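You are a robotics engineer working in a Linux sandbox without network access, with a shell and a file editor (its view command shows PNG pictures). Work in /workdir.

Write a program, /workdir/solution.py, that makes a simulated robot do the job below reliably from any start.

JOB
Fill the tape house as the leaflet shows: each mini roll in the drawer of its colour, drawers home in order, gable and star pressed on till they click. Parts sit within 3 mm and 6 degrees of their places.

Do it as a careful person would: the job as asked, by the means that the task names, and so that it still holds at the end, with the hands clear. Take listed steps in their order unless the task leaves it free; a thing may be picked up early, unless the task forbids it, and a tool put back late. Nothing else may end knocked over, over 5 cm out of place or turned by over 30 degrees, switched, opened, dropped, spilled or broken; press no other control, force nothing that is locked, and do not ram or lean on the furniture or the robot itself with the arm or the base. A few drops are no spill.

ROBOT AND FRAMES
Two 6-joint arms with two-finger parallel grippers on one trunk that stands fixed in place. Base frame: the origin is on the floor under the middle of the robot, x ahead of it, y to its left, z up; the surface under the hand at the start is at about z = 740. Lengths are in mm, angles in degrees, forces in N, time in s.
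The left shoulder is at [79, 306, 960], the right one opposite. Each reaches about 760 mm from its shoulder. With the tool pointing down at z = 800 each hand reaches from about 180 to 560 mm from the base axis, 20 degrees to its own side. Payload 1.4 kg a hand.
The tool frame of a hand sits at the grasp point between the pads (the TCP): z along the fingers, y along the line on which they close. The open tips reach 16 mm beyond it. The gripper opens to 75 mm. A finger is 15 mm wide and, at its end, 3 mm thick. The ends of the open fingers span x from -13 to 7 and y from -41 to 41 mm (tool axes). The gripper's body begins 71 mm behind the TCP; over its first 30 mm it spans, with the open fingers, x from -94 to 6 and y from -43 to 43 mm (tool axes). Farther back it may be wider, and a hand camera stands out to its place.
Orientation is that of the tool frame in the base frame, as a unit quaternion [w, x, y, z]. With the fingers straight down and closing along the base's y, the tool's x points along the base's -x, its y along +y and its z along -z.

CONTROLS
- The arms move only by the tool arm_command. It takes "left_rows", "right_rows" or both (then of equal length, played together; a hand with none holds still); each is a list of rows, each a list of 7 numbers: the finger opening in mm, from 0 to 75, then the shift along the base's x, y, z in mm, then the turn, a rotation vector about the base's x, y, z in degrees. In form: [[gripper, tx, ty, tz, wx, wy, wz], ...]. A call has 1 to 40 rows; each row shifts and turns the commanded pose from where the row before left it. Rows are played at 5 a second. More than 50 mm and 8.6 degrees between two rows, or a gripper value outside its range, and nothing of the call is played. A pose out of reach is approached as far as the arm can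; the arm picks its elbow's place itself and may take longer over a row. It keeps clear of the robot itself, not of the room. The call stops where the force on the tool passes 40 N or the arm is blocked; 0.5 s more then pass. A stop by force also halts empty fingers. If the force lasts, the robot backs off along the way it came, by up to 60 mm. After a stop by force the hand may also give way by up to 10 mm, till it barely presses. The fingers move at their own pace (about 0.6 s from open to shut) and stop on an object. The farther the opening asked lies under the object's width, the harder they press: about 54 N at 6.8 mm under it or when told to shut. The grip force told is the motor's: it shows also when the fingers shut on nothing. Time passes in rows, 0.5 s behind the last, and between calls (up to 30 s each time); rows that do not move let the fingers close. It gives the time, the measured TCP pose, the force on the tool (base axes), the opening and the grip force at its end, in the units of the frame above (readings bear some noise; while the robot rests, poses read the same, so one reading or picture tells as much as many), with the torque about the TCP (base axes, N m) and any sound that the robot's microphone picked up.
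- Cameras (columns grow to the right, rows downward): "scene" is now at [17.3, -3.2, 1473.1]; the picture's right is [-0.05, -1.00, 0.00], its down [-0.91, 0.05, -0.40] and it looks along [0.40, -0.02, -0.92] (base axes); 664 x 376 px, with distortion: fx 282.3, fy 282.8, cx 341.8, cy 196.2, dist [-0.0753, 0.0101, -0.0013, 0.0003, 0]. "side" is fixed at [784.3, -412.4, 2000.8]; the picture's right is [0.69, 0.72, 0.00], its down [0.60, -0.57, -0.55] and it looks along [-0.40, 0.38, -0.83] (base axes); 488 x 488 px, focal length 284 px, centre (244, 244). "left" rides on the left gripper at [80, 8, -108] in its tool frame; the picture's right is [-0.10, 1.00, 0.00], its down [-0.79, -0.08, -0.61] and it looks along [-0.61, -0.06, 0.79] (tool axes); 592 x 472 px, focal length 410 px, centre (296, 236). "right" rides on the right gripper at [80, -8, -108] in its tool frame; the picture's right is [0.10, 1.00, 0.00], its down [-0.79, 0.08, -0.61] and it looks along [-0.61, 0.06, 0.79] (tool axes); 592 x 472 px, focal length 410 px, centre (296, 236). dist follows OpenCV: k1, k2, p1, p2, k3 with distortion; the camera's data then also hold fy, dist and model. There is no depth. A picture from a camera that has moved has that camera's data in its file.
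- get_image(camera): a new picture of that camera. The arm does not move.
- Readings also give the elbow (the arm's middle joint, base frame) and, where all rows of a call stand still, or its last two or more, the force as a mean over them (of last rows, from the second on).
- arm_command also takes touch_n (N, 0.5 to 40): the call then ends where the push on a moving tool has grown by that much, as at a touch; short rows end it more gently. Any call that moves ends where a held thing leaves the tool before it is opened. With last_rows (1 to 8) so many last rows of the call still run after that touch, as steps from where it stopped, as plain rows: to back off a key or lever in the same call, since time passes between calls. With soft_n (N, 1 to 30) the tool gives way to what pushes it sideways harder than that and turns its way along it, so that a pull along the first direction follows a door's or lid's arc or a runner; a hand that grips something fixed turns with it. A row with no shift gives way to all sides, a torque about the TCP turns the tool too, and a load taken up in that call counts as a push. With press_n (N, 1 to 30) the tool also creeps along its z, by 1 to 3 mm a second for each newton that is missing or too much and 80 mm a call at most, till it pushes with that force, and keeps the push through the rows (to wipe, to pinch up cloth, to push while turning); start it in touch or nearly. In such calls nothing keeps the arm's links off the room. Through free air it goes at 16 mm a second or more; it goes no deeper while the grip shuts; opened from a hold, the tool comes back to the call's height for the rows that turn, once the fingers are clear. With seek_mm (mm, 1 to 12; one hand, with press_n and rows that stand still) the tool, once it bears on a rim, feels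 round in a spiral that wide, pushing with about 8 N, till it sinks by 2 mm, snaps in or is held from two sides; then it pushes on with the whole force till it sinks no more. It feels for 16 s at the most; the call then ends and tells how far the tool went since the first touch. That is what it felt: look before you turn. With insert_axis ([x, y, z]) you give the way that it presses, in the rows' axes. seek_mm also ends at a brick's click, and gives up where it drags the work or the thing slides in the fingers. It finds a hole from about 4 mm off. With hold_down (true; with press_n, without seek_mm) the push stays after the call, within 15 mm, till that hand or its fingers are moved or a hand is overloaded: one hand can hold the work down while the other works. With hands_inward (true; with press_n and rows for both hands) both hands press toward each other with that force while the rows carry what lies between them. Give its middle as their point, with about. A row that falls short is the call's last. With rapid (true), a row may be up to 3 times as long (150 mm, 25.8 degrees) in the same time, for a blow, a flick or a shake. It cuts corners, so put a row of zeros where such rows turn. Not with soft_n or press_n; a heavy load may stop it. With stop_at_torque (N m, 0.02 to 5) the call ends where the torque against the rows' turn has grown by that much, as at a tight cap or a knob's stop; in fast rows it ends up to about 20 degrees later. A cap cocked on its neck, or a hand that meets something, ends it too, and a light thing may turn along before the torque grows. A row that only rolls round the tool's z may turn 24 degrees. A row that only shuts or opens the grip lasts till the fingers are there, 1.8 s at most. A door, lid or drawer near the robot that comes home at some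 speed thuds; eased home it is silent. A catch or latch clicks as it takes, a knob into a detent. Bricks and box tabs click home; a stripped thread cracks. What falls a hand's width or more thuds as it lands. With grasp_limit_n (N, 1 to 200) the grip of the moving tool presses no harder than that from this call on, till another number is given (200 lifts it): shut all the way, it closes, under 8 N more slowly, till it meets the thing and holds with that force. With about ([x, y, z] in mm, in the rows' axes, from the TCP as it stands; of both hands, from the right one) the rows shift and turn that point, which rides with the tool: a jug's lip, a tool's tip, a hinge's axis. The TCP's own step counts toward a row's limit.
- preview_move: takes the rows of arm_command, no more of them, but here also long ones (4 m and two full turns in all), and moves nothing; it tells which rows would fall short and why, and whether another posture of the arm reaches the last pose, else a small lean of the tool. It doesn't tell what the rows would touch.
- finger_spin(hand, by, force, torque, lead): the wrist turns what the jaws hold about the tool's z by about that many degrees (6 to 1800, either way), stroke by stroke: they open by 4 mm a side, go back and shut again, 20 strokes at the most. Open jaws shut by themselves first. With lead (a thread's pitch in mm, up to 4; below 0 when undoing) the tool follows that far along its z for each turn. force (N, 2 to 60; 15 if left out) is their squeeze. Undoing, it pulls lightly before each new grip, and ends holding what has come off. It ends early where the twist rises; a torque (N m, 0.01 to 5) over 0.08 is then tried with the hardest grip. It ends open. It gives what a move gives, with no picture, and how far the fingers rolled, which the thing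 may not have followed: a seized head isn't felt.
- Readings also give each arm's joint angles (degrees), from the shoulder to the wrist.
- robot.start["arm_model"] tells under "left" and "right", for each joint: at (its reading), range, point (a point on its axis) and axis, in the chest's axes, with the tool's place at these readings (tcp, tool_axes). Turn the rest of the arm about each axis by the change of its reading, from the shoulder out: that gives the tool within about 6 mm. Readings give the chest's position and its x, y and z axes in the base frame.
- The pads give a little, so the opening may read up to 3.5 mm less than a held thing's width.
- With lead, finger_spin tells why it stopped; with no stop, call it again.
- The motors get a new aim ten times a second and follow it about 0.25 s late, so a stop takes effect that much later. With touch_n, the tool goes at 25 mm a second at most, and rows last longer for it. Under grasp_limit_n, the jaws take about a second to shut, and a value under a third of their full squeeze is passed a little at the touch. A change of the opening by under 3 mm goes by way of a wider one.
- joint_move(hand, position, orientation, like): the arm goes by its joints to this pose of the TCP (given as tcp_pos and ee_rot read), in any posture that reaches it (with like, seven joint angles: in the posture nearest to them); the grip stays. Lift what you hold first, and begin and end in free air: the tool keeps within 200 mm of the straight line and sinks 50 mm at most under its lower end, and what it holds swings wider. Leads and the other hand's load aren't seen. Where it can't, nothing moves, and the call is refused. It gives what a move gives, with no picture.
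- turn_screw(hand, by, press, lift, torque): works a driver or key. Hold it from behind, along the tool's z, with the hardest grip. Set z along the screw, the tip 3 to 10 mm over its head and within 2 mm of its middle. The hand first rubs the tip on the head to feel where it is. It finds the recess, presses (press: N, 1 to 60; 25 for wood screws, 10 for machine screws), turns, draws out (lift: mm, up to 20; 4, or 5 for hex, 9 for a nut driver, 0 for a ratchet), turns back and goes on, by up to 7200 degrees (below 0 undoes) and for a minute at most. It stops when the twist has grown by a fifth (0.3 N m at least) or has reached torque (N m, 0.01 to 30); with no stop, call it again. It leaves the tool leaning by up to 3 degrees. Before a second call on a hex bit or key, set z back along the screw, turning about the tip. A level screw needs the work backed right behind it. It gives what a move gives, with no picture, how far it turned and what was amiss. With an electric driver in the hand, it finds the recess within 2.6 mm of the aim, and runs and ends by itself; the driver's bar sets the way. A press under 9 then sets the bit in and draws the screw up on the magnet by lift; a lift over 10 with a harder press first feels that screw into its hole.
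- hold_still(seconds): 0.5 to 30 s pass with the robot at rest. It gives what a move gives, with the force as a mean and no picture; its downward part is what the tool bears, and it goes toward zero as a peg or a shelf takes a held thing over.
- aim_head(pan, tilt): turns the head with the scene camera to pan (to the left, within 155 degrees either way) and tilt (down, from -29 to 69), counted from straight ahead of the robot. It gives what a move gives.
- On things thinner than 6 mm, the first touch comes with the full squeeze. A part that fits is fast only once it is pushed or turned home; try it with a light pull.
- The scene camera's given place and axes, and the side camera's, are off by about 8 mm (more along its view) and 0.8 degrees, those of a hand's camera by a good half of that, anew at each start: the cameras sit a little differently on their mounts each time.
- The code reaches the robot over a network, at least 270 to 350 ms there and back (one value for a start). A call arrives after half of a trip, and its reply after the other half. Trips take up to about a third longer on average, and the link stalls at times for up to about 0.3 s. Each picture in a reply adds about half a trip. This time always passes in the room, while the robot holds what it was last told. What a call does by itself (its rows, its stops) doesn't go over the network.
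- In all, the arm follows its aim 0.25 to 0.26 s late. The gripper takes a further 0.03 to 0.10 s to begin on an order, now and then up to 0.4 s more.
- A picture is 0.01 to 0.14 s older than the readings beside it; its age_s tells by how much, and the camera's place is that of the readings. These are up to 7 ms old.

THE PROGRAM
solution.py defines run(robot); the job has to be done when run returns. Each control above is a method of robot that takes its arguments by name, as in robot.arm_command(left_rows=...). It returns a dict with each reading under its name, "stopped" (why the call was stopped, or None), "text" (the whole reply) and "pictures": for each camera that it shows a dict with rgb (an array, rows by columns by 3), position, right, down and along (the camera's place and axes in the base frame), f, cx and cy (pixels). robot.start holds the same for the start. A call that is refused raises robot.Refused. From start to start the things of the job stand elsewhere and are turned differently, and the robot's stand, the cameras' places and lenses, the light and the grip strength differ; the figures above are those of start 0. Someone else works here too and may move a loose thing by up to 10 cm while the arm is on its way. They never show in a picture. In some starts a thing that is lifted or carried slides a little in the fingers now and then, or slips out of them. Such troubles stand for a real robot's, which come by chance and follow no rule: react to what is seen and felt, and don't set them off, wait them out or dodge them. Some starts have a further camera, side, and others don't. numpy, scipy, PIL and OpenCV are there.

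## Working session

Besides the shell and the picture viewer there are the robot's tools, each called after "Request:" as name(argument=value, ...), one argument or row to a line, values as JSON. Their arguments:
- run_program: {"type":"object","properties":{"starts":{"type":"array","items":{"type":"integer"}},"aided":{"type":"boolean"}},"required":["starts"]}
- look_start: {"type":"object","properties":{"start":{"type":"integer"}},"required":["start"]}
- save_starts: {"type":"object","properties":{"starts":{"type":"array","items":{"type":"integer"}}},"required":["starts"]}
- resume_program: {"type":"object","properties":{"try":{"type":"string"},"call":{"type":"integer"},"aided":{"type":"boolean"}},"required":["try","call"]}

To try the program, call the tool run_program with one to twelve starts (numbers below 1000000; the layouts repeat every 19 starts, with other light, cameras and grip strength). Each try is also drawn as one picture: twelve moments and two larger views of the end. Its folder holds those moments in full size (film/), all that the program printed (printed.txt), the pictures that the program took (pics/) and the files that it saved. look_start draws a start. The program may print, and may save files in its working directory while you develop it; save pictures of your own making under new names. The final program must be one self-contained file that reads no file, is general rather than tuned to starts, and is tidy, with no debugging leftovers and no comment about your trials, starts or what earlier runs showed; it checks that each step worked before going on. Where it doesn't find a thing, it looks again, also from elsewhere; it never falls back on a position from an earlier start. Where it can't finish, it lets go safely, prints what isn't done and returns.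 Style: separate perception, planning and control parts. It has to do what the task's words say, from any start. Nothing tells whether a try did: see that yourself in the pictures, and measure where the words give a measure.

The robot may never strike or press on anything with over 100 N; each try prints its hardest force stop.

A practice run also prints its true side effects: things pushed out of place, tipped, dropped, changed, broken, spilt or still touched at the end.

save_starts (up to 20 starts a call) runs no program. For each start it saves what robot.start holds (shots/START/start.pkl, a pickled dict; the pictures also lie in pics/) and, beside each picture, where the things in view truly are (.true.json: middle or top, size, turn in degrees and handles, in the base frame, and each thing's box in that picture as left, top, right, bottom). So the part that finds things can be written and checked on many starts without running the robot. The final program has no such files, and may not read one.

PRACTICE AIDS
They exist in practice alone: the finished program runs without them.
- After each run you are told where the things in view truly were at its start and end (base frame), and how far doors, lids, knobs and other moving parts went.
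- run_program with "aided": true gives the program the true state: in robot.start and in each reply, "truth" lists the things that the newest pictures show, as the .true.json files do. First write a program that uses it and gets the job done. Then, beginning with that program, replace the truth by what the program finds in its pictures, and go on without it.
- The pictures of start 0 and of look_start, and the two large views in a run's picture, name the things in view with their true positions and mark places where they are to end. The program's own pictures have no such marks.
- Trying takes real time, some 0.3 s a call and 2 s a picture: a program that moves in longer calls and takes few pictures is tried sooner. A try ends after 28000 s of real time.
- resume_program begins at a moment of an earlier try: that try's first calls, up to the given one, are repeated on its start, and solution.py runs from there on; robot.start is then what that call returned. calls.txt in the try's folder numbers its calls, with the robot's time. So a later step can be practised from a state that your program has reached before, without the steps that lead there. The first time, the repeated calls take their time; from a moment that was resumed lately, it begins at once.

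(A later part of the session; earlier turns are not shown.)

View /workdir/v/a.png

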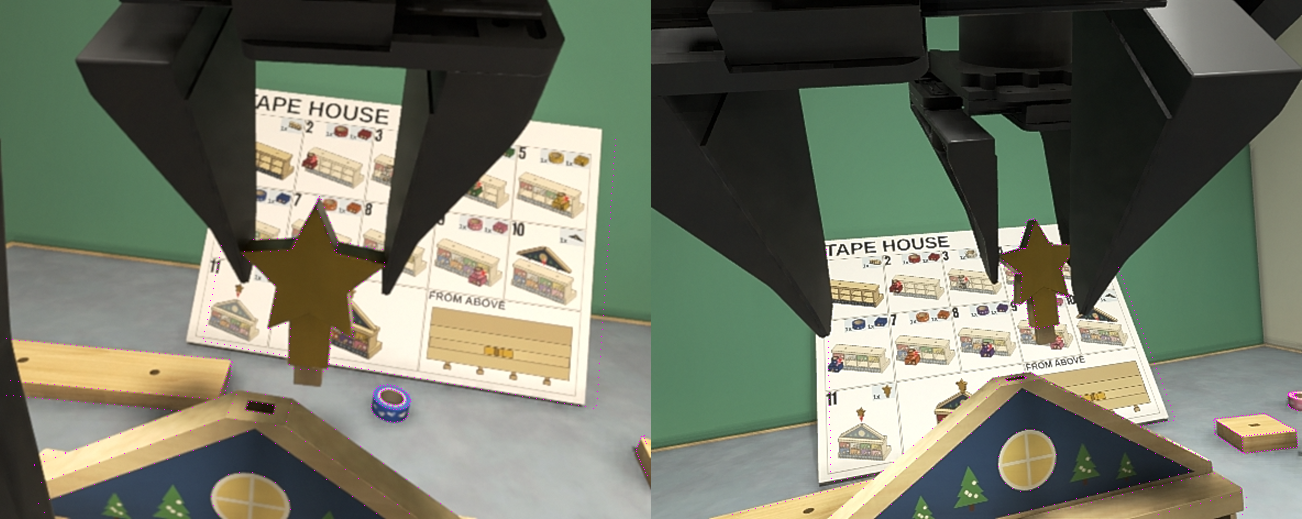

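```bash
cd /workdir/dev; python3 - <<'E'
from m2 import *
for run,ns in(('19',(163,202,203)),('29',(247,)),('32',(266,))):
    L=logs('/workdir/runs/021_start'+run)
    for n in ns:
        r=L[n][2];print(run,n,r['stopped'],[l[:400] for l in r['text'].split('\n') if 'reach' in l or len(l)>90])
E
cat src/30_kinematics.py | sed -n 1,100p
```

```text
19 163 None []
19 202 None ['right hand out of reach, approached as far as the arm can: row 6 (row 6: the arm would meet the other arm; short by 8.0 mm and 2.0 degrees)']
19 203 None ['left hand out of reach, approached as far as the arm can: row 1 (row 1: the arm would meet the other arm; short by 20.0 mm and 3.0 degrees)']
29 247 None ['right hand out of reach, approached as far as the arm can: row 1 (row 1: the arm would meet the other arm; short by 8.0 mm and 1.0 degrees)']
32 266 None ['right hand out of reach, approached as far as the arm can: row 3 (row 3: the arm would meet the other arm; short by 4.0 mm and 1.0 degrees)']
# =============================================================================
# Kinematics: the arm as drawn, and as it truly stands
# =============================================================================

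JOINT_LOW = np.array([-148.0, -88.0, 28.0, -88.0, 2.0, -118.0])
JOINT_HIGH = np.array([173.0, 118.0, 175.0, 88.0, 178.0, 118.0])
UPPER_ARM, FOREARM, WRIST_LINK = 264.0, np.array([-60.0, 245.0]), 74.0
FLANGE_TO_TOOL = shift(44.0, 0.0, 166.3)
LINK_MASSES = ((1.47, (0, 0, 130)), (0.98, (-50, 0, 125)), (0.47, (-35, 0, 55)), (0.4, (0, 0, 10)),
               (0.55, (0, 0, 75)))
FINGERS_DOWN = turn("y", 180.0)


def pointing(yaw, tilt, roll=0.0):
    """The tool pointing down, tilted toward the direction yaw and rolled about its own z."""
    return turn("z", yaw) @ turn("y", np.negative(tilt)) @ turn("z", roll) @ FINGERS_DOWN


class Chain:
    """One arm's links. Side is +1 for the left arm and -1 for the right, its mirror image."""

    def __init__(self, side, chest):
        self.side = side
        self.shoulder = np.add(chest, (60.0, 300.0 * side, 0.0))
        mirror = np.diag([1.0, side, 1.0, 1.0])
        self.mount = mirror @ from_step([79.7, 7.8, -107.9, -28.44, -31.38, 91.77]) @ np.diag([side, 1.0, 1.0, 1.0])

    def frames(self, joints):
        """The frames of the six joints and of the tool."""
        q = np.moveaxis(joints, -1, 0)
        links = (pose(self.shoulder) @ turn("z", -self.side * q[0]),
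                 shift(20.0) @ turn("y", q[1]),
                 shift(z=UPPER_ARM) @ turn("y", q[2]),
                 shift(FOREARM[0], 0.0, FOREARM[1]) @ turn("y", q[3]),
                 shift(z=WRIST_LINK) @ turn("x", self.side * (90 - q[4])),
                 turn("z", -self.side * q[5]),
                 FLANGE_TO_TOOL)
        return list(itertools.accumulate(links, np.matmul))

    def tool(self, joints):
        return self.frames(joints)[-1]

    def axes(self, frames):
        """The directions about which the joints' angles grow."""
        signs = (-self.side, 1, 1, 1, -self.side, -self.side)
        return [sign * frame[..., :3, k] for frame, sign, k in zip(frames, signs, (2, 1, 1, 1, 0, 2))]

    def twists(self, frames):
        """The step about the origin that a degree of each joint gives, as six columns."""
        axes = np.array(self.axes(frames))
        return np.c_[np.radians(np.cross([frame[:3, 3] for frame in frames[:6]], axes)), axes].T

    def loads(self, joints):
        """The torque (N m) that the arm's own weight puts on each joint."""
        frames = self.frames(joints)
        axes = self.axes(frames)
        loads, moment, mass = np.zeros(np.shape(joints)), 0.0, 0.0
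        for k in range(5, 0, -1):
            link_mass, centre = LINK_MASSES[k - 1]
            mass += link_mass
            moment = moment + link_mass * (frames[k] @ (*centre, 1.0))[..., :3]
            lever = moment - mass * frames[k][..., :3, 3]
            loads[..., k] = 9.81e-3 * (lever[..., 0] * axes[k][..., 1] - lever[..., 1] * axes[k][..., 0])
        return loads

    def solve(self, tool):
        """The joint angles for tool poses. Where the arm is too short, the elbow is past its limit by as much."""
        wrist = (tool @ inverse(FLANGE_TO_TOOL))[..., :3, 3] - self.shoulder
        azimuth = np.degrees(np.arctan2(wrist[..., 1], wrist[..., 0]))
        hand = turn("z", -azimuth) @ tool @ FINGERS_DOWN
        pitch = np.arctan2(hand[..., 0, 2], hand[..., 2, 2])
        sway = np.degrees(np.arcsin(-hand[..., 1, 2].clip(-1, 1)))
        roll = np.degrees(np.arctan2(hand[..., 1, 0], hand[..., 1, 1]))
        out = np.hypot(wrist[..., 0], wrist[..., 1]) - 20.0 + WRIST_LINK * np.sin(pitch)
        up = wrist[..., 2] + WRIST_LINK * np.cos(pitch)
        forearm = np.linalg.norm(FOREARM)
        cosine = (out ** 2 + up ** 2 - UPPER_ARM ** 2 - forearm ** 2) / (2 * UPPER_ARM * forearm)
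        bend = np.arccos(cosine.clip(-1, 1))
        lift = np.arctan2(out, up) - np.arctan2(forearm * np.sin(bend), UPPER_ARM + forearm * np.cos(bend))
        elbow = bend - np.arctan2(*FOREARM)
        return np.stack([-self.side * azimuth, np.degrees(lift), np.degrees(elbow) - 100 * (cosine - 1).clip(0),
                         np.degrees(pitch - lift - elbow) + 180, 90 + self.side * sway, self.side * roll], axis=-1)

    def sharpen(self, joints, position):
        """Coarsely read joint angles, corrected by the finer reading of the tool's position."""
        frames = self.frames(joints)
        rates = (step_map(pose(-frames[-1][:3, 3])) @ self.twists(frames))[:3]
        miss = position - frames[-1][:3, 3]
        return joints + rates.T @ np.linalg.solve(rates @ rates.T + 2.0 * np.eye(3), miss)


def slack(joints):
    """How many degrees are left to the nearest joint limit."""
    return np.minimum(joints - JOINT_LOW, JOINT_HIGH - joints).min(axis=-1)


def unstretched(joints, least=21.0):
    """Rows of joint angles with the elbow kept from going straight, which shortens the arm by next to nothing."""
    bent = joints + np.outer((least - joints[:, 2].clip(13.8)).clip(0), (0, -0.49, 0, -0.51, 0, 0))
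    bent[:, 2] = bent[:, 2].clip(least)
```

```bash
cd /workdir/dev; cat > o1.py <<'E'
from m2 import *
def ballsof(h,d):
    C=Chain(1 if h=='left' else -1,[0,0,960.]);q=np.delete(d[h+'_joint angles'],2);fr=C.frames(q)
    B=np.vstack([FINGER_BALLS,BODY_BALLS]);p=carry(fr[-1],B[:,:3]);p[:len(FINGER_SIDES)]+=FINGER_SIDES[:,None]*fr[-1][:3,1]*d[h+'_gripper_width']/2
    links=[carry(fr[2],box([FOREARM[0]/2],[0],(0,65,130,195))),carry(fr[3],[(0,0,0),(0,0,50)])]
    names=['finger']*len(FINGER_SIDES)+['palm']*60+['motor']*3+['stalk']*3+['cam']*8+['fore']*4+['wrist']*2
    return np.vstack([p,*links]),np.r_[B[:,3],np.full(6,45.)],names
for run,ns in(('19',(163,202)),('23',(229,262)),('29',(247,)),('32',(263,266)),('28',(143,95)),('37',(163,108))):
    L=logs('/workdir/runs/021_start'+run)
    for n in ns:
        d=L[n][2];a,ra,na=ballsof('left',d);b,rb,nb=ballsof('right',d)
        D=np.linalg.norm(a[:,None]-b,axis=2)-ra[:,None]-rb;i,j=np.unravel_index(D.argmin(),D.shape)
        print(run,n,'%.0f'%D.min(),na[i],nb[j],'meet' in d['text'],len(a))
E
python3 o1.py
```

```text
19 163 -10 finger cam False 588
19 202 -10 finger cam True 588
23 229 -11 finger cam False 588
23 262 -10 finger stalk True 588
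29 247 -3 palm motor True 588
32 263 3 palm motor False 588
32 266 3 palm motor True 588
28 143 8 finger cam False 588
28 95 39 palm palm False 588
37 163 -10 finger cam False 588
37 108 40 palm palm False 588
```

```bash
cd /workdir/dev; ./e <<'E'
sub('20','''PALM = Shape([box((-70, 8), (-58, 58), (-100, -58))], 20.0)
''','''PALM = Shape([box((-70, 8), (-58, 58), (-100, -58))], 20.0)
WRIST = Shape([prism(circle(44, 8, (-44, 0)), 2, (-207, -80)), box((-15, 100), (-22, 22), (-137, -92))], 50.0)
''')
sub('60','''def skin_of(''','''def arm_parts(arm, tool, opening):
    """An arm from its elbow on as obstacles, with its tool at a pose."""
    frames = arm.frames(arm.solve(tool))
    return [*hand_parts(tool, opening), (WRIST, tool), *zip(LINKS, frames[2:4])]


def skin_of(''')
sub('60','''FAR = 40.0
''','''LINKS = [Shape([prism(circle(47, 8, (x, 0)), 2, (-40, length))], 50.0) for x, length in ((FOREARM[0] / 2, 240), (0, 95))]
FAR = 40.0
''')
sub('60','for part in hand_parts(other.pose, other.opening)]','for part in arm_parts(other, other.pose, other.opening)]')
cut('66','def plan_witness(',None,'''def plan_witness(world, arm, target, other, busy):
    """A tool pose from which an arm sees a target from its front, clear of the other arm at some poses; or None."""
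    yaws, tilts, ways = grid(np.arange(-90.0, 91.0, 15.0), (30.0, 40.0, 50.0), np.arange(220.0, 350.0, 25.0))
    spots = carry(arm.mount, np.c_[np.zeros(len(ways)), -0.2 * ways, ways])
    tools = target @ pointing(yaws, tilts) @ shift(*-spots.T)
    space = Space(world, arm)
    space.obstacles += [part for tool in busy for part in arm_parts(other, tool, other.opening)]
    costs = strain(arm, tools) + np.abs(yaws + 35.0 * arm.chain.side) / 2 + np.abs(tilts - 42) / 2 + ways / 3
    costs[space.room(tools, MAX_OPENING) < 26] = np.inf
    return tools[costs.argmin()] if np.isfinite(costs).any() else None
''')
sub('70','''        self.force = np.array(reply[f"{self.name}_ft_force"])
''','''        self.clicked |= "snap" in reply.get("heard", "")
''')
sub('70','''        self.robot, self.world = robot, world
''','''        self.robot, self.world = robot, world
        self.clicked = False
''')
cut('75','class Fitting:',None,'''class Fitting:
    """Sinks a held part's pegs into their holes while the other hand's camera looks on, and presses till it clicks."""

    def __init__(self, arm, bearer, seat):
        self.arm, self.part, self.bearer, self.seat = arm, arm.load, bearer, seat
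        self.witness = None
        self.things = [bearer, self.part]
        self.lever = 60.0 if self.part.shape is GABLE else 10.0

    def tool(self, height):
        return self.bearer.pose @ shift(z=height) @ self.seat @ inverse(self.part.place)

    def offset(self):
        return (inverse(self.bearer.pose @ self.seat) @ self.part.pose)[:3, 3]

    def look(self):
        self.bearer.root.loosen(sliding(1.0, 0.5))
        self.part.loosen(self.part.play / 4)
        watch(self.arm, *self.things, witness=self.witness)

    def approach(self):
        arm, other = self.arm, self.arm.other
        arm.travel(self.tool(PEG + 18.0))
        target = pose(carry(self.bearer.pose @ self.seat, (0, 0, 10)))
        view = plan_witness(arm.world, other, target, arm, [self.tool(-10.0), arm.pose])
        if view is not None:
            with contextlib.suppress(NoWay):
                other.travel(view, grip=MAX_OPENING, alone=False)
                self.witness = other
        settle(arm, lambda: self.tool(PEG + 18.0), self.things, 5.0, witness=self.witness)
        arm.straight(self.tool(PEG + 3.0), speed=25.0)
        if settle(arm, lambda: self.tool(PEG + 3.0), self.things, 2.0, lever=self.lever, witness=self.witness) > 5:
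            raise Trouble(f"the {self.part} does not come over its place")

    def wipe(self, count):
        """Slides the part over where its holes seem to be, and each time a little to another side of that."""
        over = self.tool(self.offset()[2])
        toward = (over @ self.part.place - self.part.pose)[:3, 3] + carry(turn("z", 137.5 * count), (0.2 * count, 0, 0))
        beyond = self.part.pose[:3, 3] + toward * (1 + 1.5 / np.linalg.norm(toward))
        self.arm.wipe(pose(beyond - (over @ self.part.place)[:3, 3]) @ over, self.part.pose[:3, 3], 2.0)

    def sink(self):
        forces = [5.0, 10.0, 15.0, 20.0, 28.0]
        self.arm.straight(self.tool(PEG - 5.0), speed=15.0, touching=True)
        for count in range(16):
            if self.arm.clicked:
                return
            self.look()
            if np.linalg.norm(self.offset()[:2]) > 4.5 and self.offset()[2] < PEG - 2.5 or not forces:
                break
            if self.offset()[2] > PEG - 2.5:
                self.wipe(count)
            else:
                self.arm.press(self.tool(0.0), self.part.pose[:3, 3], forces.pop(0))
        raise Trouble(f"the {self.part} does not click home")

    def run(self):
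        arm = self.arm
        self.approach()
        arm.clicked = False
        try:
            self.sink()
        except Trouble:
            if not arm.clicked:
                rise(arm, PEG + 14.0 - self.offset()[2], speed=20.0)
                raise
        release(arm, arm.grasp.opening)
        self.part.put(self.bearer, self.seat, floating(0.5, 0.5), floating(1.0, 1.0))
        rise(arm, arm.grasp.lift)
''')
sub('75','''def watch(arm, *things):
    """Takes a picture in which the things have to show, and a second one if they do not."""
    for _ in range(2):
        arm.look()
        unseen = [thing for thing in things if not arm.world.shows(thing)]
        if not unseen:
            return
''','''def watch(arm, *things, witness=None):
    """Takes a picture in which the things have to show, and a second one if they do not. A witness looks too."""
    for _ in range(2):
        unseen = things
        for viewer in filter(None, (arm, witness)):
            viewer.look()
            unseen = [thing for thing in unseen if not arm.world.shows(thing)]
        if not unseen:
            return
''')
sub('75','''        if witness:
            arm.look()
        watch(witness or arm, *things)
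''','''        watch(arm, *things, witness=witness)
''')
sub('70','''    def travel(self, goal, grip=None, speed=200.0, alone=True):
        for other in self.world.arms:
            if alone and other is not self:
                other.park()
''','''    @property
    def other(self):
        return next(arm for arm in self.world.arms if arm is not self)

    def travel(self, goal, grip=None, speed=200.0, alone=True):
        if alone:
            self.other.park()
''')
sub('80','''    other = world.arms[arm is world.arms[0]]
''','')
sub('80','gap(other.pose, tool)','gap(arm.other.pose, tool)')
sub('70','''        data = self.robot.get_image(camera=self.name)["pictures"][self.name]
''','''        reply = self.robot.get_image(camera=self.name)
        data = reply["pictures"][self.name]
        self.clicked |= "snap" in reply.get("heard", "")
''')
E
sed -i "s/def watch(arm,\*things):/def watch(arm,*things,**k):/; s/try: _watch(arm,\*things)/try: _watch(arm,*things,**k)/; s/,'F',s.force,/,/" rec.py
sed -i "s/s.read(q\[-1\],s.opening if grip is None else grip);s.aim=s.joints;return/s.read(q[-1],s.opening if grip is None else grip);s.aim=s.joints;s.clicked=True;return/" mock.py
cat > o2.py <<'E'
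import mock,types,numpy as np,sys
for L in map(int,sys.argv[1:]):
    G=mock.build(L,'e16.py');pw=G['plan_witness']
    def f(w,a,t,o,b):
        r=pw(w,a,t,o,b);print(L,a.name,None if r is None else ((r@a.mount)[:3,3]-t[:3,3]).round(),end=' | ');return r
    G['plan_witness']=f
    try:G['main'](types.SimpleNamespace(Refused=KeyError))
    except G['Trouble'] as e: print(e)
    print()
E
python3 o2.py 0 2 4 9 10 13 18
```

```text
0 right [-205. -129.   61.] | 0 left [-180.  198.   64.] | 
2 right [-232.  -73.   58.] | 2 left [-181.  197.   65.] | 
4 right [-232.  -73.   59.] | 4 left [-179.  198.   65.] | 
9 right [-231.  -74.   59.] | 9 left [-113.  214.   61.] | 
10 right [-212. -136.  111.] | 10 left [-198.  215.   70.] | 
13 right [-231.  -73.   60.] | 13 left [-53. 237.  57.] | 
18 right [-231.  -74.   61.] | 18 left [-196.  217.   72.] | 
```

```bash
cd /workdir/dev; cat src/40_vision.py; cat m6.py; tail -5 ../runs/021_start21/notes.txt
```

```text
# =============================================================================
# Perception: edges in a hand camera's picture, matched with the shapes
# =============================================================================

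def edge_grain(slope_x, slope_y):
    """How clearly edges run in which direction, as vectors at twice their normals' angle."""
    xx, yy, xy = (np.einsum("ijk,ijk->ij", a, b)
                  for a, b in ((slope_x, slope_x), (slope_y, slope_y), (slope_x, slope_y)))
    strength = xx + yy + CLEAR_EDGE ** 2
    return np.dstack([(xx - yy) / strength, 2 * xy / strength])


def blurred(image, width):
    return cv2.GaussianBlur(image, (0, 0), width)


def doubled(normals):
    return np.c_[normals[:, 0] ** 2 - normals[:, 1] ** 2, 2 * normals[:, 0] * normals[:, 1]]


def slopes(image):
    return cv2.Scharr(image, -1, 1, 0, scale=1 / 32), cv2.Scharr(image, -1, 0, 1, scale=1 / 32)


CLEAR_EDGE = 0.03
EDGE_NOISE = 1.2
TONE_MIX = np.array([[0.4, 0.45, 0.15], [1.0, -1.0, 0.0], [-0.5, -0.5, 1.0]], np.float32)


def camera_of(data):
    return pose(data["position"], np.array([data["right"], data["down"], data["along"]]).T)


class Picture:
    """A hand camera's picture. Poses given to it are in the camera's frame."""

    def __init__(self, data):
        self.rgb = np.ascontiguousarray(data["rgb"])
        self.focal = data["f"]
        self.centre = np.array([data["cx"], data["cy"]]) - 0.5
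        self.size = np.array(self.rgb.shape[1::-1])
        self.tone = cv2.transform(cv2.log(blurred(self.rgb.astype(np.float32), 0.7) + 20), TONE_MIX)
        self.slopes = slopes(self.tone)

    def grains(self):
        """The edge grain, blurred much and little."""
        grain = edge_grain(*self.slopes)
        return blurred(grain, 2.0), blurred(grain, 0.6)

    def pixels(self, points):
        return points[..., :2] / np.maximum(points[..., 2:], 1.0) * self.focal + self.centre

    def at(self, image, pixels):
        return cv2.remap(image, pixels[None].astype(np.float32), None, cv2.INTER_LINEAR)[0]

    def sees(self, points, screens):
        """Which points lie in the picture, behind none of the screens (shapes with poses)."""
        pixels = self.pixels(points)
        seen = (points[:, 2] > 20) & (pixels > 3).all(axis=1) & (pixels < self.size - 4).all(axis=1)
        for shape, place in screens:
            centre = carry(place, shape.solids.centre)
            share = (points @ centre / (points ** 2).sum(axis=1)).clip(0, 1)
            near = seen & (np.linalg.norm(points * share[:, None] - centre, axis=1) < shape.solids.radius)
            if near.any():
                back = inverse(place)
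                seen[near] = ~shape.solids.hides(carry(back, points[near]), back[:3, 3])
        return seen

    def lines(self, points, directions):
        """For edge points: their pixels, their normals, and how much of their length shows."""
        pixels = self.pixels(points)
        along = self.pixels(points + 0.1 * directions) - pixels
        length = np.linalg.norm(along, axis=1) + 1e-9
        return pixels, np.c_[-along[:, 1], along[:, 0]] / length[:, None], 10 * length * points[:, 2] / self.focal

    def edge_offsets(self, pixels, normals, reach):
        """The way along each normal to the likeliest edge, and that edge's clarity from 0 to 1."""
        steps = np.linspace(-reach - 1, reach + 1, 4 * math.ceil(reach) + 5)
        spots = (pixels[:, None] + steps[:, None] * normals[:, None]).astype(np.float32)
        slope_x, slope_y = (cv2.remap(s, spots, None, cv2.INTER_CUBIC) for s in self.slopes)
        nx, ny = normals.T[:, :, None, None].astype(np.float32)
        across = np.sqrt(((slope_x * nx + slope_y * ny) ** 2).sum(axis=2))
        along = np.sqrt(((slope_y * nx - slope_x * ny) ** 2).sum(axis=2))[:, 1:-1]
        middle = across[:, 1:-1]
        peak = (middle >= across[:, :-2]) & (middle > across[:, 2:]) & (middle > 1.5 * along)
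        clarity = peak * middle ** 2 / (middle ** 2 + (0.7 * CLEAR_EDGE) ** 2)
        rows = np.arange(len(pixels))
        best = (clarity * np.exp(-0.5 * (steps[1:-1] / (0.6 * reach)) ** 2)).argmax(axis=1)
        before, top, after = (across[rows, best + k] for k in range(3))
        refinement = ((after - before) / np.maximum(2 * top - before - after, 1e-9)).clip(-1, 1)
        return steps[best + 1] + refinement * (steps[1] - steps[0]) / 2, clarity[rows, best]

    def contrast(self, channel, high, low, hidden):
        """For each row of point pairs, how plainly a channel is higher at the one than at the other."""
        values, clear = [], True
        for points in (high, low):
            pixels = self.pixels(points).astype(np.float32)
            values.append(cv2.remap(channel, pixels, None, cv2.INTER_LINEAR))
            clear &= (cv2.remap(1 - hidden, pixels, None, cv2.INTER_NEAREST) > 0) & (points[..., 2] > 50)
        return (clear * (((values[0] - values[1]) / 0.25).clip(0, 1) - 0.4)).sum(axis=1)

    def silhouettes(self, screens, grow):
        mask = np.zeros(self.rgb.shape[:2], np.uint8)
        for shape, place in screens:
            for corners in shape.bulk.corners:
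                points = carry(place, corners)
                if (points[:, 2] > 5).all():
                    cv2.fillConvexPoly(mask, cv2.convexHull(self.pixels(points).astype(np.int32)), 1)
        return cv2.dilate(mask, np.ones((2 * grow + 1,) * 2, np.uint8))


class Sighting:
    """A shape fitted to a picture's edges, starting from a guess with a 6 x 6 spread.

    Support is the share of its edges that were found; balance is the same for its worst direction.
    """

    def __init__(self, picture, shape, guess, spread, screens):
        self.picture, self.shape, self.screens = picture, shape, screens
        self.guess = self.pose = guess
        self.spread = spread + 1e-6 * np.eye(6)
        self.information, self.pull = np.zeros((6, 6)), np.zeros(6)
        self.weights = np.zeros(0)
        self.support = self.evidence = self.balance = 0.0
        self.distance = np.linalg.norm(carry(guess, shape.solids.centre))
        self.coarseness = max(1.0, 0.4 * picture.focal / self.distance)
        self.find_shown()
        if len(self.shown) >= 16:
            self.search()
            self.refine()

    def project(self, chosen):
        points = carry(self.pose, self.shape.points[chosen])
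        return points, *self.picture.lines(points, self.shape.directions[chosen] @ self.pose[:3, :3].T)

    def find_shown(self):
        """Notes which edge points show, and what share they are of those that face the camera."""
        points, _, _, length = self.project(slice(None))
        facing = (length > 0.25) & ~self.shape.solids.hides(self.shape.points, inverse(self.pose)[:3, 3])
        self.shown = np.flatnonzero(facing)[self.picture.sees(points[facing], self.screens)]
        self.share = len(self.shown) / max(1, facing.sum())

    def rates(self, chosen, points, normals):
        """Pixels along each normal for a unit step of the shape in its own frame."""
        slope = np.c_[normals, -(normals * points[:, :2]).sum(axis=1) / points[:, 2]]
        slope = slope * self.picture.focal / points[:, 2:] @ self.pose[:3, :3]
        return np.c_[slope, np.radians(np.cross(self.shape.points[chosen], slope))]

    def search(self):
        """Tries poses all over the spread, where that is wider than an edge's reach."""
        chosen = self.shown[::max(1, len(self.shown) // 90)]
        points, pixels, normals, _ = self.project(chosen)
        root = np.linalg.cholesky(self.spread)
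        moves = np.stack([self.rates(chosen, points, np.tile(axis, (len(chosen), 1))) @ root for axis in np.eye(2)], 1)
        width = np.sqrt((moves ** 2).sum(axis=(1, 2)).mean())
        if width < 1.2:
            return
        dice = np.random.default_rng(0)
        tries = np.vstack([np.zeros(6), 1.3 * dice.normal(size=(int(min(4000, 150 + 40 * width ** 2)), 6))])
        moves, pixels, wanted = (np.float32(a) for a in (moves.reshape(-1, 6).T, pixels, doubled(normals).ravel()))
        coarse, fine = self.picture.grains
        for grain, scatter in ((coarse, 0.5), (coarse, 0.3), (fine, 0.2), (fine, 0.1), (fine, 0.0)):
            spots = pixels + (np.float32(tries) @ moves).reshape(len(tries), -1, 2)
            fits = cv2.remap(grain, spots, None, cv2.INTER_LINEAR).reshape(len(tries), -1) @ wanted / len(chosen)
            best = tries[np.argsort(0.002 * (tries ** 2).sum(axis=1) - fits)[:12]]
            tries = np.vstack([best, np.repeat(best, 20, axis=0) + scatter * dice.normal(size=(240, 6))])
        self.pose = self.pose @ from_step(root @ best[0])

    def refine(self):
        stiffness = np.linalg.inv(self.spread)
        coarseness = self.coarseness
        for reach in (3.5, 3.0, 2.5, 2.0, 2.0):
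            if reach in (3.5, 2.5):
                self.find_shown()
                if len(self.shown) < 16:
                    self.support = self.evidence = 0.0
                    return
            points, pixels, normals, _ = self.project(self.shown)
            offsets, clarity = self.picture.edge_offsets(pixels, normals, reach * coarseness)
            self.weights = clarity / (1 + (offsets / (0.5 * reach * coarseness)) ** 2) ** 2
            rates = self.rates(self.shown, points, normals) / coarseness
            self.information = rates.T @ (rates * self.weights[:, None])
            self.pull = rates.T @ (self.weights * offsets / coarseness)
            strayed = to_step(inverse(self.guess) @ self.pose)
            step = np.linalg.solve(self.information + stiffness, self.pull - stiffness @ strayed)
            self.pose = self.pose @ from_step(step)
            self.pull -= self.information @ step
        self.support, self.evidence = self.weights.mean(), self.weights.sum()
        possible = rates[:, :2].T @ rates[:, :2] + 0.1 * np.eye(2)
        self.balance = np.linalg.eigvals(np.linalg.solve(possible, self.information[:2, :2])).real.min()

    def measurement(self, guess):
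        """As a linear measurement of the step from a guess: its rates, its value and its noise."""
        values, vectors = np.linalg.eigh(self.information)
        roots, vectors = np.sqrt(values[values > 1e-3]), vectors[:, values > 1e-3].T
        rates = roots[:, None] * vectors
        value = rates @ to_step(inverse(guess) @ self.pose) + vectors @ self.pull / roots
        floor = np.repeat([0.15, 10.0 / self.shape.solids.radius], 3)
        return rates, value, EDGE_NOISE ** 2 * np.eye(len(roots)) + rates * floor ** 2 @ rates.T

    def knob_votes(self):
        """How well a drawer's knob shows on each of its four sides, from the present front on."""
        votes = np.zeros(4)
        knob = DRAWER.points[:, 0] < -25
        for k, place in enumerate(self.pose @ turn("z", 90.0 * np.arange(4))):
            points = carry(place, DRAWER.points[knob])
            pixels, normals, length = self.picture.lines(points, DRAWER.directions[knob] @ place[:3, :3].T)
            shown = self.picture.sees(points, [*self.screens, (DRAWER, place)]) & (length > 0.25)
            if shown.sum() > 3:
                offsets, clarity = self.picture.edge_offsets(pixels[shown], normals[shown], 2 * self.coarseness)
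                votes[k] = (clarity / (1 + (offsets / self.coarseness) ** 2) ** 2 - 0.25).sum()
        return votes

    def colour(self):
        """The middling colour of the shape's painted spots, if enough of them show."""
        points = carry(self.pose, self.shape.paint)
        points = points[self.picture.sees(points, [*self.screens, (self.shape, self.pose)])]
        if len(points) < 5:
            return None
        return np.median(np.log(self.picture.at(self.picture.rgb, self.picture.pixels(points)) + 8.0), axis=0)


class Finder:
    """Finds where a shape may stand, by the level outline that it has at one height."""

    def __init__(self, shape, level, symmetry, cell, yaw_step, least_score, most):
        self.shape, self.level, self.symmetry, self.cell = shape, level, symmetry, cell
        self.least_score, self.most = least_score, most
        self.yaws = np.arange(0.0, symmetry, yaw_step) if symmetry else np.zeros(1)
        flat = (np.abs(shape.points[:, 2] - level) < 0.5) & (np.abs(shape.directions[:, 2]) < 0.1)
        self.middle = shift(*(shape.points[flat].min(axis=0) + shape.points[flat].max(axis=0))[:2] / 2)
        self.points, self.directions = carry(inverse(self.middle), shape.points[flat]), shape.directions[flat]
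        self.reach = math.ceil(np.linalg.norm(self.points[:, :2], axis=1).max() / cell)

    def plan_view(self, picture, camera, hidden):
        """The edge grain as seen from above at the outline's height, and that view's corner."""
        corner = camera[:2, 3] + 0.35 * SIGHT * camera[:2, 2] / np.linalg.norm(camera[:2, 2]) - 0.7 * SIGHT
        size = (round(1.4 * SIGHT / self.cell),) * 2
        plane = inverse(camera)[:3] @ [[self.cell, 0, corner[0]], [0, self.cell, corner[1]],
                                       [0, 0, TABLE + self.level], [0, 0, 1]]
        lens = np.array([[picture.focal, 0, picture.centre[0]], [0, picture.focal, picture.centre[1]], [0, 0, 1]])
        tone = blurred(picture.tone, 0.35 * self.cell)
        tone, clear = (cv2.warpPerspective(image, lens @ plane, size, flags=cv2.INTER_LINEAR | cv2.WARP_INVERSE_MAP)
                       for image in (tone, 1 - hidden))
        columns, rows = np.arange(size[0]), np.arange(size[1])[:, None]
        depth = plane[2, 0] * columns + plane[2, 1] * rows + plane[2, 2]
        clear = cv2.erode(clear, np.ones((5, 5), np.uint8)) * ((depth > 60) & (depth < SIGHT))
        return blurred(edge_grain(*(slope * clear[..., None] for slope in slopes(tone))), 0.9), corner

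    def candidates(self, picture, camera, hidden):
        """Likely poses on the table, the best first."""
        grain, corner = self.plan_view(picture, camera, hidden)
        grain = cv2.copyMakeBorder(grain, *[self.reach] * 4, cv2.BORDER_CONSTANT).transpose(2, 0, 1).copy()
        height, width = np.subtract(grain.shape[1:], 2 * self.reach)
        scores = []
        for yaw in self.yaws:
            spin = turn("z", yaw)
            cells = np.rint(carry(spin, self.points)[:, :2] / self.cell).astype(int) + self.reach
            stencil = np.zeros((2, 2 * self.reach + 1, 2 * self.reach + 1), np.float32)
            np.add.at(stencil.transpose(2, 1, 0), tuple(cells.T), -doubled(carry(spin, self.directions)) / len(cells))
            scores.append(sum(cv2.matchTemplate(g, s, cv2.TM_CCORR) for g, s in zip(grain, stencil)))
        best = np.max(scores, axis=0)
        rows, columns = np.nonzero((best == cv2.dilate(best, np.ones((9, 9)))) & (best > self.least_score))
        found = []
        for k in np.argsort(-best[rows, columns]):
            spot = corner + self.cell * np.array([columns[k], rows[k]])
            if (spot > TABLE_AREA[0]).all() and (spot < TABLE_AREA[1]).all():
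                yaw = self.yaws[np.argmax([score[rows[k], columns[k]] for score in scores])]
                found.append(upright(*spot, TABLE, yaw) @ inverse(self.middle))
        return found[:self.most]

    def twins(self, place):
        """The poses that share an outline with this one."""
        turns = np.arange(0.0, 360.0, self.symmetry or 360)
        return place @ self.middle @ turn("z", turns) @ inverse(self.middle)


class HolderFinder(Finder):
    """From low down, the long edges of the gable's rest are easily confused, so places along the view are tried too."""

    def candidates(self, picture, camera, hidden):
        places = super().candidates(picture, camera, hidden)
        for best in places[:1]:
            away = (best - camera)[:2, 3] / gap(best, camera)
            places[1:1] = [shift(*way * away) @ best for way in (22, 44, 66, -22, -44)]
        return places


class LeafletFinder(Finder):
    """The leaflet's lower edge tells its heading, and its bright sides tell its place along that edge."""

    def candidates(self, picture, camera, hidden):
        places = [twin for place in super().candidates(picture, camera, hidden) for twin in self.twins(place)
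                  if abs(yaw_of(twin)) < 40 and twin[0, 3] > 550]
        if not places:
            return []
        places = np.concatenate([place @ shift(y=np.arange(-240.0, 240.0, 3.0)) for place in places])
        sides = self.shape.points[(self.shape.points[:, 2] > 0) & (self.shape.points[:, 2] < 200)]
        inner, outer = (carry(inverse(camera) @ places, sides * (1, scale, 1)) for scale in (0.98, 1.02))
        scores = picture.contrast(picture.tone[..., 0], inner, outer, hidden)
        return [places[scores.argmax()]] if scores.max() > 4 else []


def find_rim(picture, camera, hidden, side):
    """The table's wooden rim on the left (+1) or right (-1): how plain it is, its y at x = 0, and its slope."""
    offsets, slants = (values[:, None] for values in grid(np.arange(380.0, 950.0, 3.0), np.arange(-0.16, 0.17, 0.02)))
    x = np.arange(200.0, 850.0, 16.0)
    line = np.stack(np.broadcast_arrays(x, side * offsets + slants * (x - 500), TABLE), axis=-1)
    table, rim = (carry(inverse(camera), line + (0, side * beside, 0)) for beside in (-7.0, 6.0))
    scores = picture.contrast(picture.tone[..., 2], table, rim, hidden)
    inner = np.flatnonzero(scores >= min(scores.max(), max(4.0, 0.7 * scores.max())))
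    inner = inner[offsets[inner, 0] < offsets[inner, 0].min() + 20]
    best = inner[scores[inner].argmax()]
    return scores[best], side * offsets[best, 0] - 500 * slants[best, 0], slants[best, 0]


SIGHT = 600.0
FINDERS = {ROLL: Finder(ROLL, 15.0, 0, 2.0, 0, 0.4, 7), DRAWER: Finder(DRAWER, 26.0, 90, 2.0, 10.0, 0.3, 7),
           HOUSE: Finder(HOUSE, 93.3, 180, 4.0, 4.0, 0.12, 8),
           FULL_HOLDER: HolderFinder(FULL_HOLDER, 16.0, 180, 4.0, 4.0, 0.14, 3),
           FULL_BLOCK: Finder(FULL_BLOCK, 18.0, 180, 2.5, 10.0, 0.14, 4),
           HOLDER: Finder(HOLDER, 16.0, 180, 4.0, 4.0, 0.14, 3), BLOCK: Finder(BLOCK, 18.0, 180, 2.5, 10.0, 0.2, 4),
           LEAFLET: LeafletFinder(LEAFLET, 0.0, 180, 5.0, 3.0, 0.14, 4)}
from replay import *
def setup(G):
    sv=G['survey']
    def survey(W):
        G['WW']=W;return sv(W)
    G['survey']=survey
G=replay(sys.argv[1],int(sys.argv[2]),src='/workdir/solution.py' if '-n' in sys.argv else None,setup=setup,quiet=True);W=G['WW']
print([G['NOUNS'].get(s,'full') for s in G['missing_shapes'](W)],W.rims)
for t in W.things: print(t,t.pose[:2,3].round(),round(G['yaw_of'](t.pose)),t.seen,t.missed,end='; ')
print([a.pose[:3,3] for a in W.arms])
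               ~~~~~~^^^^^^^
  File "solution.py", line 2598, in survey
    raise Trouble("not all parts of the kit can be found")
<run_path>.Trouble: not all parts of the kit can be found
```

```bash
cd /workdir/dev; cat replay.py; (python3 m6.py ../runs/021_start21 76 &  python3 m6.py ../runs/021_start33 77; wait) 2>&1 | cut -c1-1200
```

```text
# replay(run, hook): runs the run's own solution.py (or given source) against its log
import pickle,sys,time,glob,os,zlib
os.environ['OPENBLAS_NUM_THREADS']='1'
import numpy as np,cv2
class End(BaseException): pass
def entries(run):
    f=open(run+'/log.pkl','rb');E=[]
    while True:
        try: E.append(pickle.load(f))
        except Exception: return E
def pic_files(run): return sorted(glob.glob(run+'/pics/*.png'))
class Replay:
    class Refused(Exception): pass
    def __init__(s,run,stop=None,quiet=False,strict=True):
        s.run=run;s.E=entries(run);s.start=s.E[0][2];s.n=0;s.t=0;s.stop=stop or len(s.E)-1;s.quiet=quiet;s.strict=strict;s.last=s.start
        s.files={};F=pic_files(run);k=len(F)-sum(len(e[2]['pictures']) for e in s.E[1:])
        for i,e in enumerate(s.E):
            for c in (e[2]['pictures'] if i else ()): s.files[i,c]=F[k];k+=1
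    def note(s,*a):
        if not s.quiet: print('[%d %.0f]'%(s.n,s.t),*a)
    def reply(s,n):
        r=dict(s.E[n][2]);r['pictures']={c:dict(p,rgb=cv2.imread(s.files[n,c])[...,::-1]) for c,p in r['pictures'].items()};return r
    def __getattr__(s,name):
        if name.startswith('_'): raise AttributeError(name)
        def call(**kw):
            if s.n>=s.stop: raise End()
            s.n+=1
            if s.E[s.n][0]!=name: print('DIVERGED at',s.n,name,s.E[s.n][0]);raise End()
            r=s.reply(s.n);s.t=r.get('t',s.t);s.last=r;return r
        return call
def replay(run,stop=None,src=None,setup=None,quiet=False):
    G={'__name__':'sol'};src=src or run+'/solution.py';exec(compile(open(src).read(),src,'exec'),G)
    init=G['World'].__init__
    def wi(self,*a,**k): init(self,*a,**k);G['W']=self
    G['World'].__init__=wi
    R=Replay(run,stop,quiet);G['R']=R
    if setup: setup(G)
    cwd=os.getcwd();os.makedirs('/tmp/rp',exist_ok=True);R.files={k:os.path.abspath(v) for k,v in R.files.items()};os.chdir('/tmp/rp')
    try: G['run'](R)
    except End: pass
    os.chdir(cwd);return G
sol.Trouble: not all parts of the kit can be found
calls 77 t 165.0 cpu 26
['roll'] {1: (np.float32(12.6), np.float64(536.0), np.float64(-8.326672684688674e-17)), -1: (np.float32(13.200001), np.float64(-652.0), np.float64(0.0399999999999999))}
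orange roll [427. 177.] 0 9 0; red roll [536. 112.] 0 8 0; white drawer [489. 248.] 13 9 0; yellow roll [410. -26.] 0 11 0; house [484. -53.] 1 21 0; gable's rest [636. 249.] 1 14 0; gable [636. 249.] 1 13 0; leaflet [691.  -7.] 1 16 0; white roll [ 235. -249.] 0 2 0; blue drawer [ 458. -222.] 7 11 0; pink drawer [ 560. -232.] 93 12 0; blue roll [ 704. -333.] 1 7 0; pink roll [ 620. -163.] 0 10 0; yellow drawer [393.  82.] 166 8 0; red drawer [ 405. -112.] 126 13 0; green drawer [ 543. -464.] -111 8 0; star's block [ 539. -359.] -28 10 0; star [ 540. -359.] -28 9 0; purple drawer [281. 173.] 77 4 0; purple roll [ 377. -498.] 0 1 0; green roll [641. -17.] 0 15 0; orange drawer [585. 464.] -19 3 0; [array([610.5, 298.5, 889.4]), array([ 593.3, -166.2,  892.6])]
sol.Trouble: not all parts of the kit can be found
calls 76 t 158.3 cpu 31
['drawer', 'house'] {1: (np.float32(16.2), np.float64(549.0), np.float64(-0.020000000000000073)), -1: (np.float32(11.077776), np.float64(-652.0), np.float64(0.0399999999999999))}
yellow roll [456. 296.] 0 6 0; red roll [346. 165.] 0 3 0; gable's rest [641. 207.] 0 13 0; gable [641. 207.] 0 14 0; yellow drawer [743. 284.] -74 7 0; leaflet [701. -64.] 1 24 0; white roll [ 552. -417.] 0 11 0; pink roll [ 655. -429.] 0 13 0; purple roll [ 301. -151.] 0 5 0; blue drawer [ 333. -378.] 53 5 0; pink drawer [ 601. -545.] 72 11 0; star's block [ 628. -285.] 28 11 0; star [ 630. -285.] 29 10 0; orange roll [387. 100.] 0 5 0; green roll [450. 408.] 0 2 0; purple drawer [542. 335.] 56 8 0; orange drawer [338.  29.] 154 5 0; blue roll [585. -72.] 0 4 2; green drawer [ 538. -293.] 46 9 0; house [446. -82.] 0 1 0; [array([488.9, 298.1, 961.8]), array([ 564. , -174.2,  942.2])]
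```

```bash
cd /workdir/dev; cat > o3.py <<'E'
# for each survey picture: where a true spot shows, and what happened: o3.py run x y
from replay import *
import lib
run=sys.argv[1];P=np.array([float(sys.argv[2]),float(sys.argv[3]),750]);R=int(os.environ.get('R',60));ims=[]
def setup(G):
    ob=G['World'].observe
    def observe(s,arm,pic,wanted=()):
        v=ob(s,arm,pic,wanted);p=G['carry'](G['inverse'](arm.camera),P[None]);u=pic.pixels(p)[0]
        if p[0,2]>20 and (u>0).all() and (u<pic.size).all():
            near=[(str(t),t.seen,int(t.missed),round(t.sighting.support,2) if t.sighting else None) for t in s.things if np.linalg.norm(t.pose[:2,3]-P[:2])<50]
            print(G['R'].n,u.round(),'d%.0f'%p[0,2],'vis' if pic.sees(p,v.hands())[0] else 'hid',near)
            im=cv2.getRectSubPix(pic.rgb,(2*R,2*R),tuple(map(float,u)))[::-1,::-1].copy();im=cv2.resize(im,(240,240));cv2.putText(im,str(G['R'].n),(2,14),0,.5,(255,255,0),1);ims.append(im)
        return v
    G['World'].observe=observe
replay(run,int(os.environ.get('N',200)),src='/workdir/solution.py' if '-n' in sys.argv else None,setup=setup,quiet=True)
ims=ims[:18];ims+=[0*ims[0]]*(-len(ims)%6);cv2.imwrite('/workdir/v/a.png',np.vstack([np.hstack(ims[k:k+6]) for k in range(0,len(ims),6)])[...,::-1])
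E
python3 o3.py ../runs/021_start33 377 -498
```

```text
8 [265. 213.] d410 vis []
19 [180.  60.] d334 vis [('purple roll', 1, 0, np.float64(0.83))]
42 [ 28. 281.] d544 vis [('purple roll', 1, 0, None)]
sol.Trouble: not all parts of the kit can be found
calls 77 t 165.0 cpu 28
```

View /workdir/v/a.png

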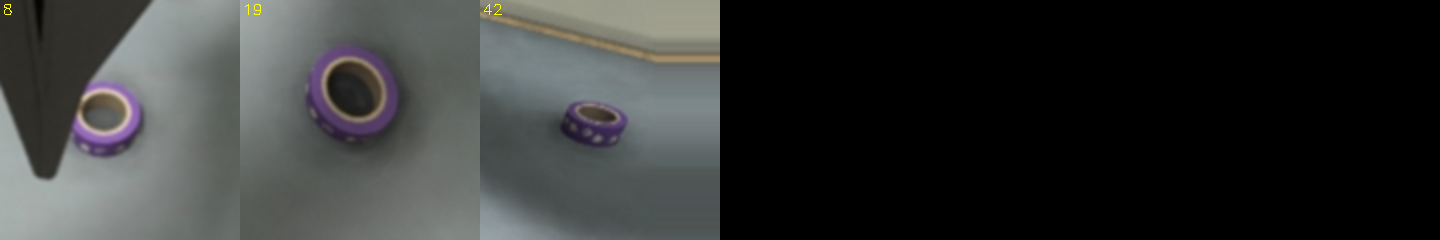

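```bash
cd /workdir/dev; R=150 python3 o3.py ../runs/021_start21 485 -85
```

```text
5 [79. 90.] d389 vis [('house', 1, 0, np.float64(0.6))]
8 [461. 216.] d418 vis [('house', 2, 0, np.float64(0.51))]
10 [483. 131.] d373 vis [('house', 3, 0, np.float64(0.51))]
12 [356.  12.] d325 vis [('house', 4, 0, np.float64(0.58))]
14 [  8. 352.] d411 vis [('house', 5, 0, np.float64(0.53))]
17 [313. 312.] d378 hid [('house', 6, 0, np.float64(0.5))]
25 [502. 325.] d552 vis [('house', 8, 0, np.float64(0.49))]
27 [ 66. 221.] d439 vis [('house', 9, 0, np.float64(0.61))]
31 [ 74. 203.] d489 vis [('house', 9, 0, None)]
35 [251. 183.] d325 vis [('house', 10, 0, np.float64(0.47))]
40 [416. 145.] d348 vis [('house', 11, 0, np.float64(0.59))]
43 [514.  73.] d247 vis [('house', 12, 0, np.float64(0.63))]
45 [105. 103.] d273 vis [('house', 13, 0, np.float64(0.57))]
48 [  2. 106.] d337 hid [('house', 14, 0, np.float64(0.55))]
54 [410. 108.] d269 vis [('house', 15, 0, np.float64(0.62))]
58 [430. 142.] d292 vis [('house', 1, 0, np.float64(0.49))]
66 [267. 150.] d297 vis [('house', 1, 0, np.float64(0.51))]
sol.Trouble: not all parts of the kit can be found
calls 76 t 158.3 cpu 30
```

View /workdir/v/a.png

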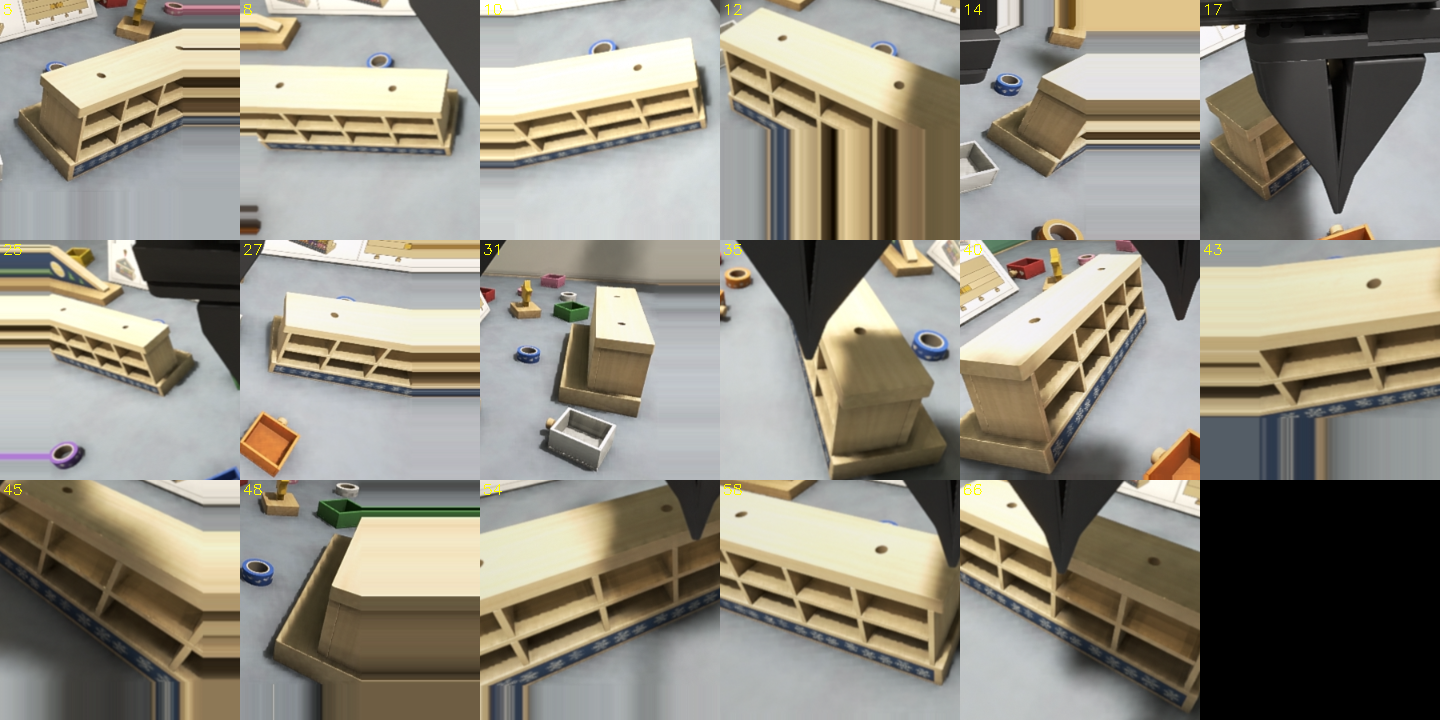

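```bash
cd /workdir/dev; R=55 python3 o3.py ../runs/021_start21 508 103 | cut -c1-150; cp ../v/a.png ../v/b.png; R=55 python3 o3.py ../runs/021_start21 750 -350 | cut -c1-150; python3 -c "
import cv2,numpy as np
a,b=cv2.imread('/workdir/v/b.png'),cv2.imread('/workdir/v/a.png');cv2.imwrite('/workdir/v/a.png',cv2.resize(np.vstack([a,b]),None,fx=.8,fy=.8))"
```

```text
3 [ 41. 276.] d478 vis [('white drawer', 1, 0, np.float64(0.57))]
5 [266.  37.] d342 vis [('white drawer', 2, 0, np.float64(0.65))]
12 [504. 105.] d413 vis [('white drawer', 3, 0, np.float64(0.54))]
14 [154. 286.] d356 vis [('white drawer', 4, 0, np.float64(0.67))]
17 [512. 198.] d302 vis [('white drawer', 5, 0, np.float64(0.74))]
25 [591. 365.] d613 hid [('white drawer', 5, 0, None)]
27 [238. 265.] d480 vis [('white drawer', 6, 0, np.float64(0.62))]
31 [105. 109.] d345 vis [('white drawer', 7, 0, np.float64(0.7))]
35 [275. 297.] d476 hid [('white drawer', 7, 0, None)]
45 [278. 240.] d396 hid [('white drawer', 8, 0, None)]
56 [443. 114.] d287 vis [('white drawer', 8, 1, None)]
64 [446. 112.] d284 vis [('white drawer', 8, 2, None)]
66 [423. 250.] d394 vis []
sol.Trouble: not all parts of the kit can be found
calls 76 t 158.3 cpu 32
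5 [ 97. 242.] d705 vis []
8 [214. 371.] d559 hid []
10 [279. 333.] d590 hid []
12 [ 22. 112.] d452 vis []
19 [254. 231.] d475 vis []
23 [206. 158.] d334 vis []
25 [251. 384.] d636 hid []
31 [224. 284.] d817 vis []
33 [330. 157.] d344 vis []
40 [484. 260.] d646 vis []
43 [230. 306.] d496 hid []
48 [164. 259.] d681 vis []
52 [288. 159.] d438 vis []
54 [266. 328.] d558 hid []
58 [ 65. 261.] d427 vis []
60 [266. 200.] d404 vis []
62 [265. 190.] d407 vis []
72 [291. 157.] d440 vis []
74 [290. 161.] d438 vis []
76 [292. 154.] d440 vis []
sol.Trouble: not all parts of the kit can be found
calls 76 t 158.3 cpu 31
```

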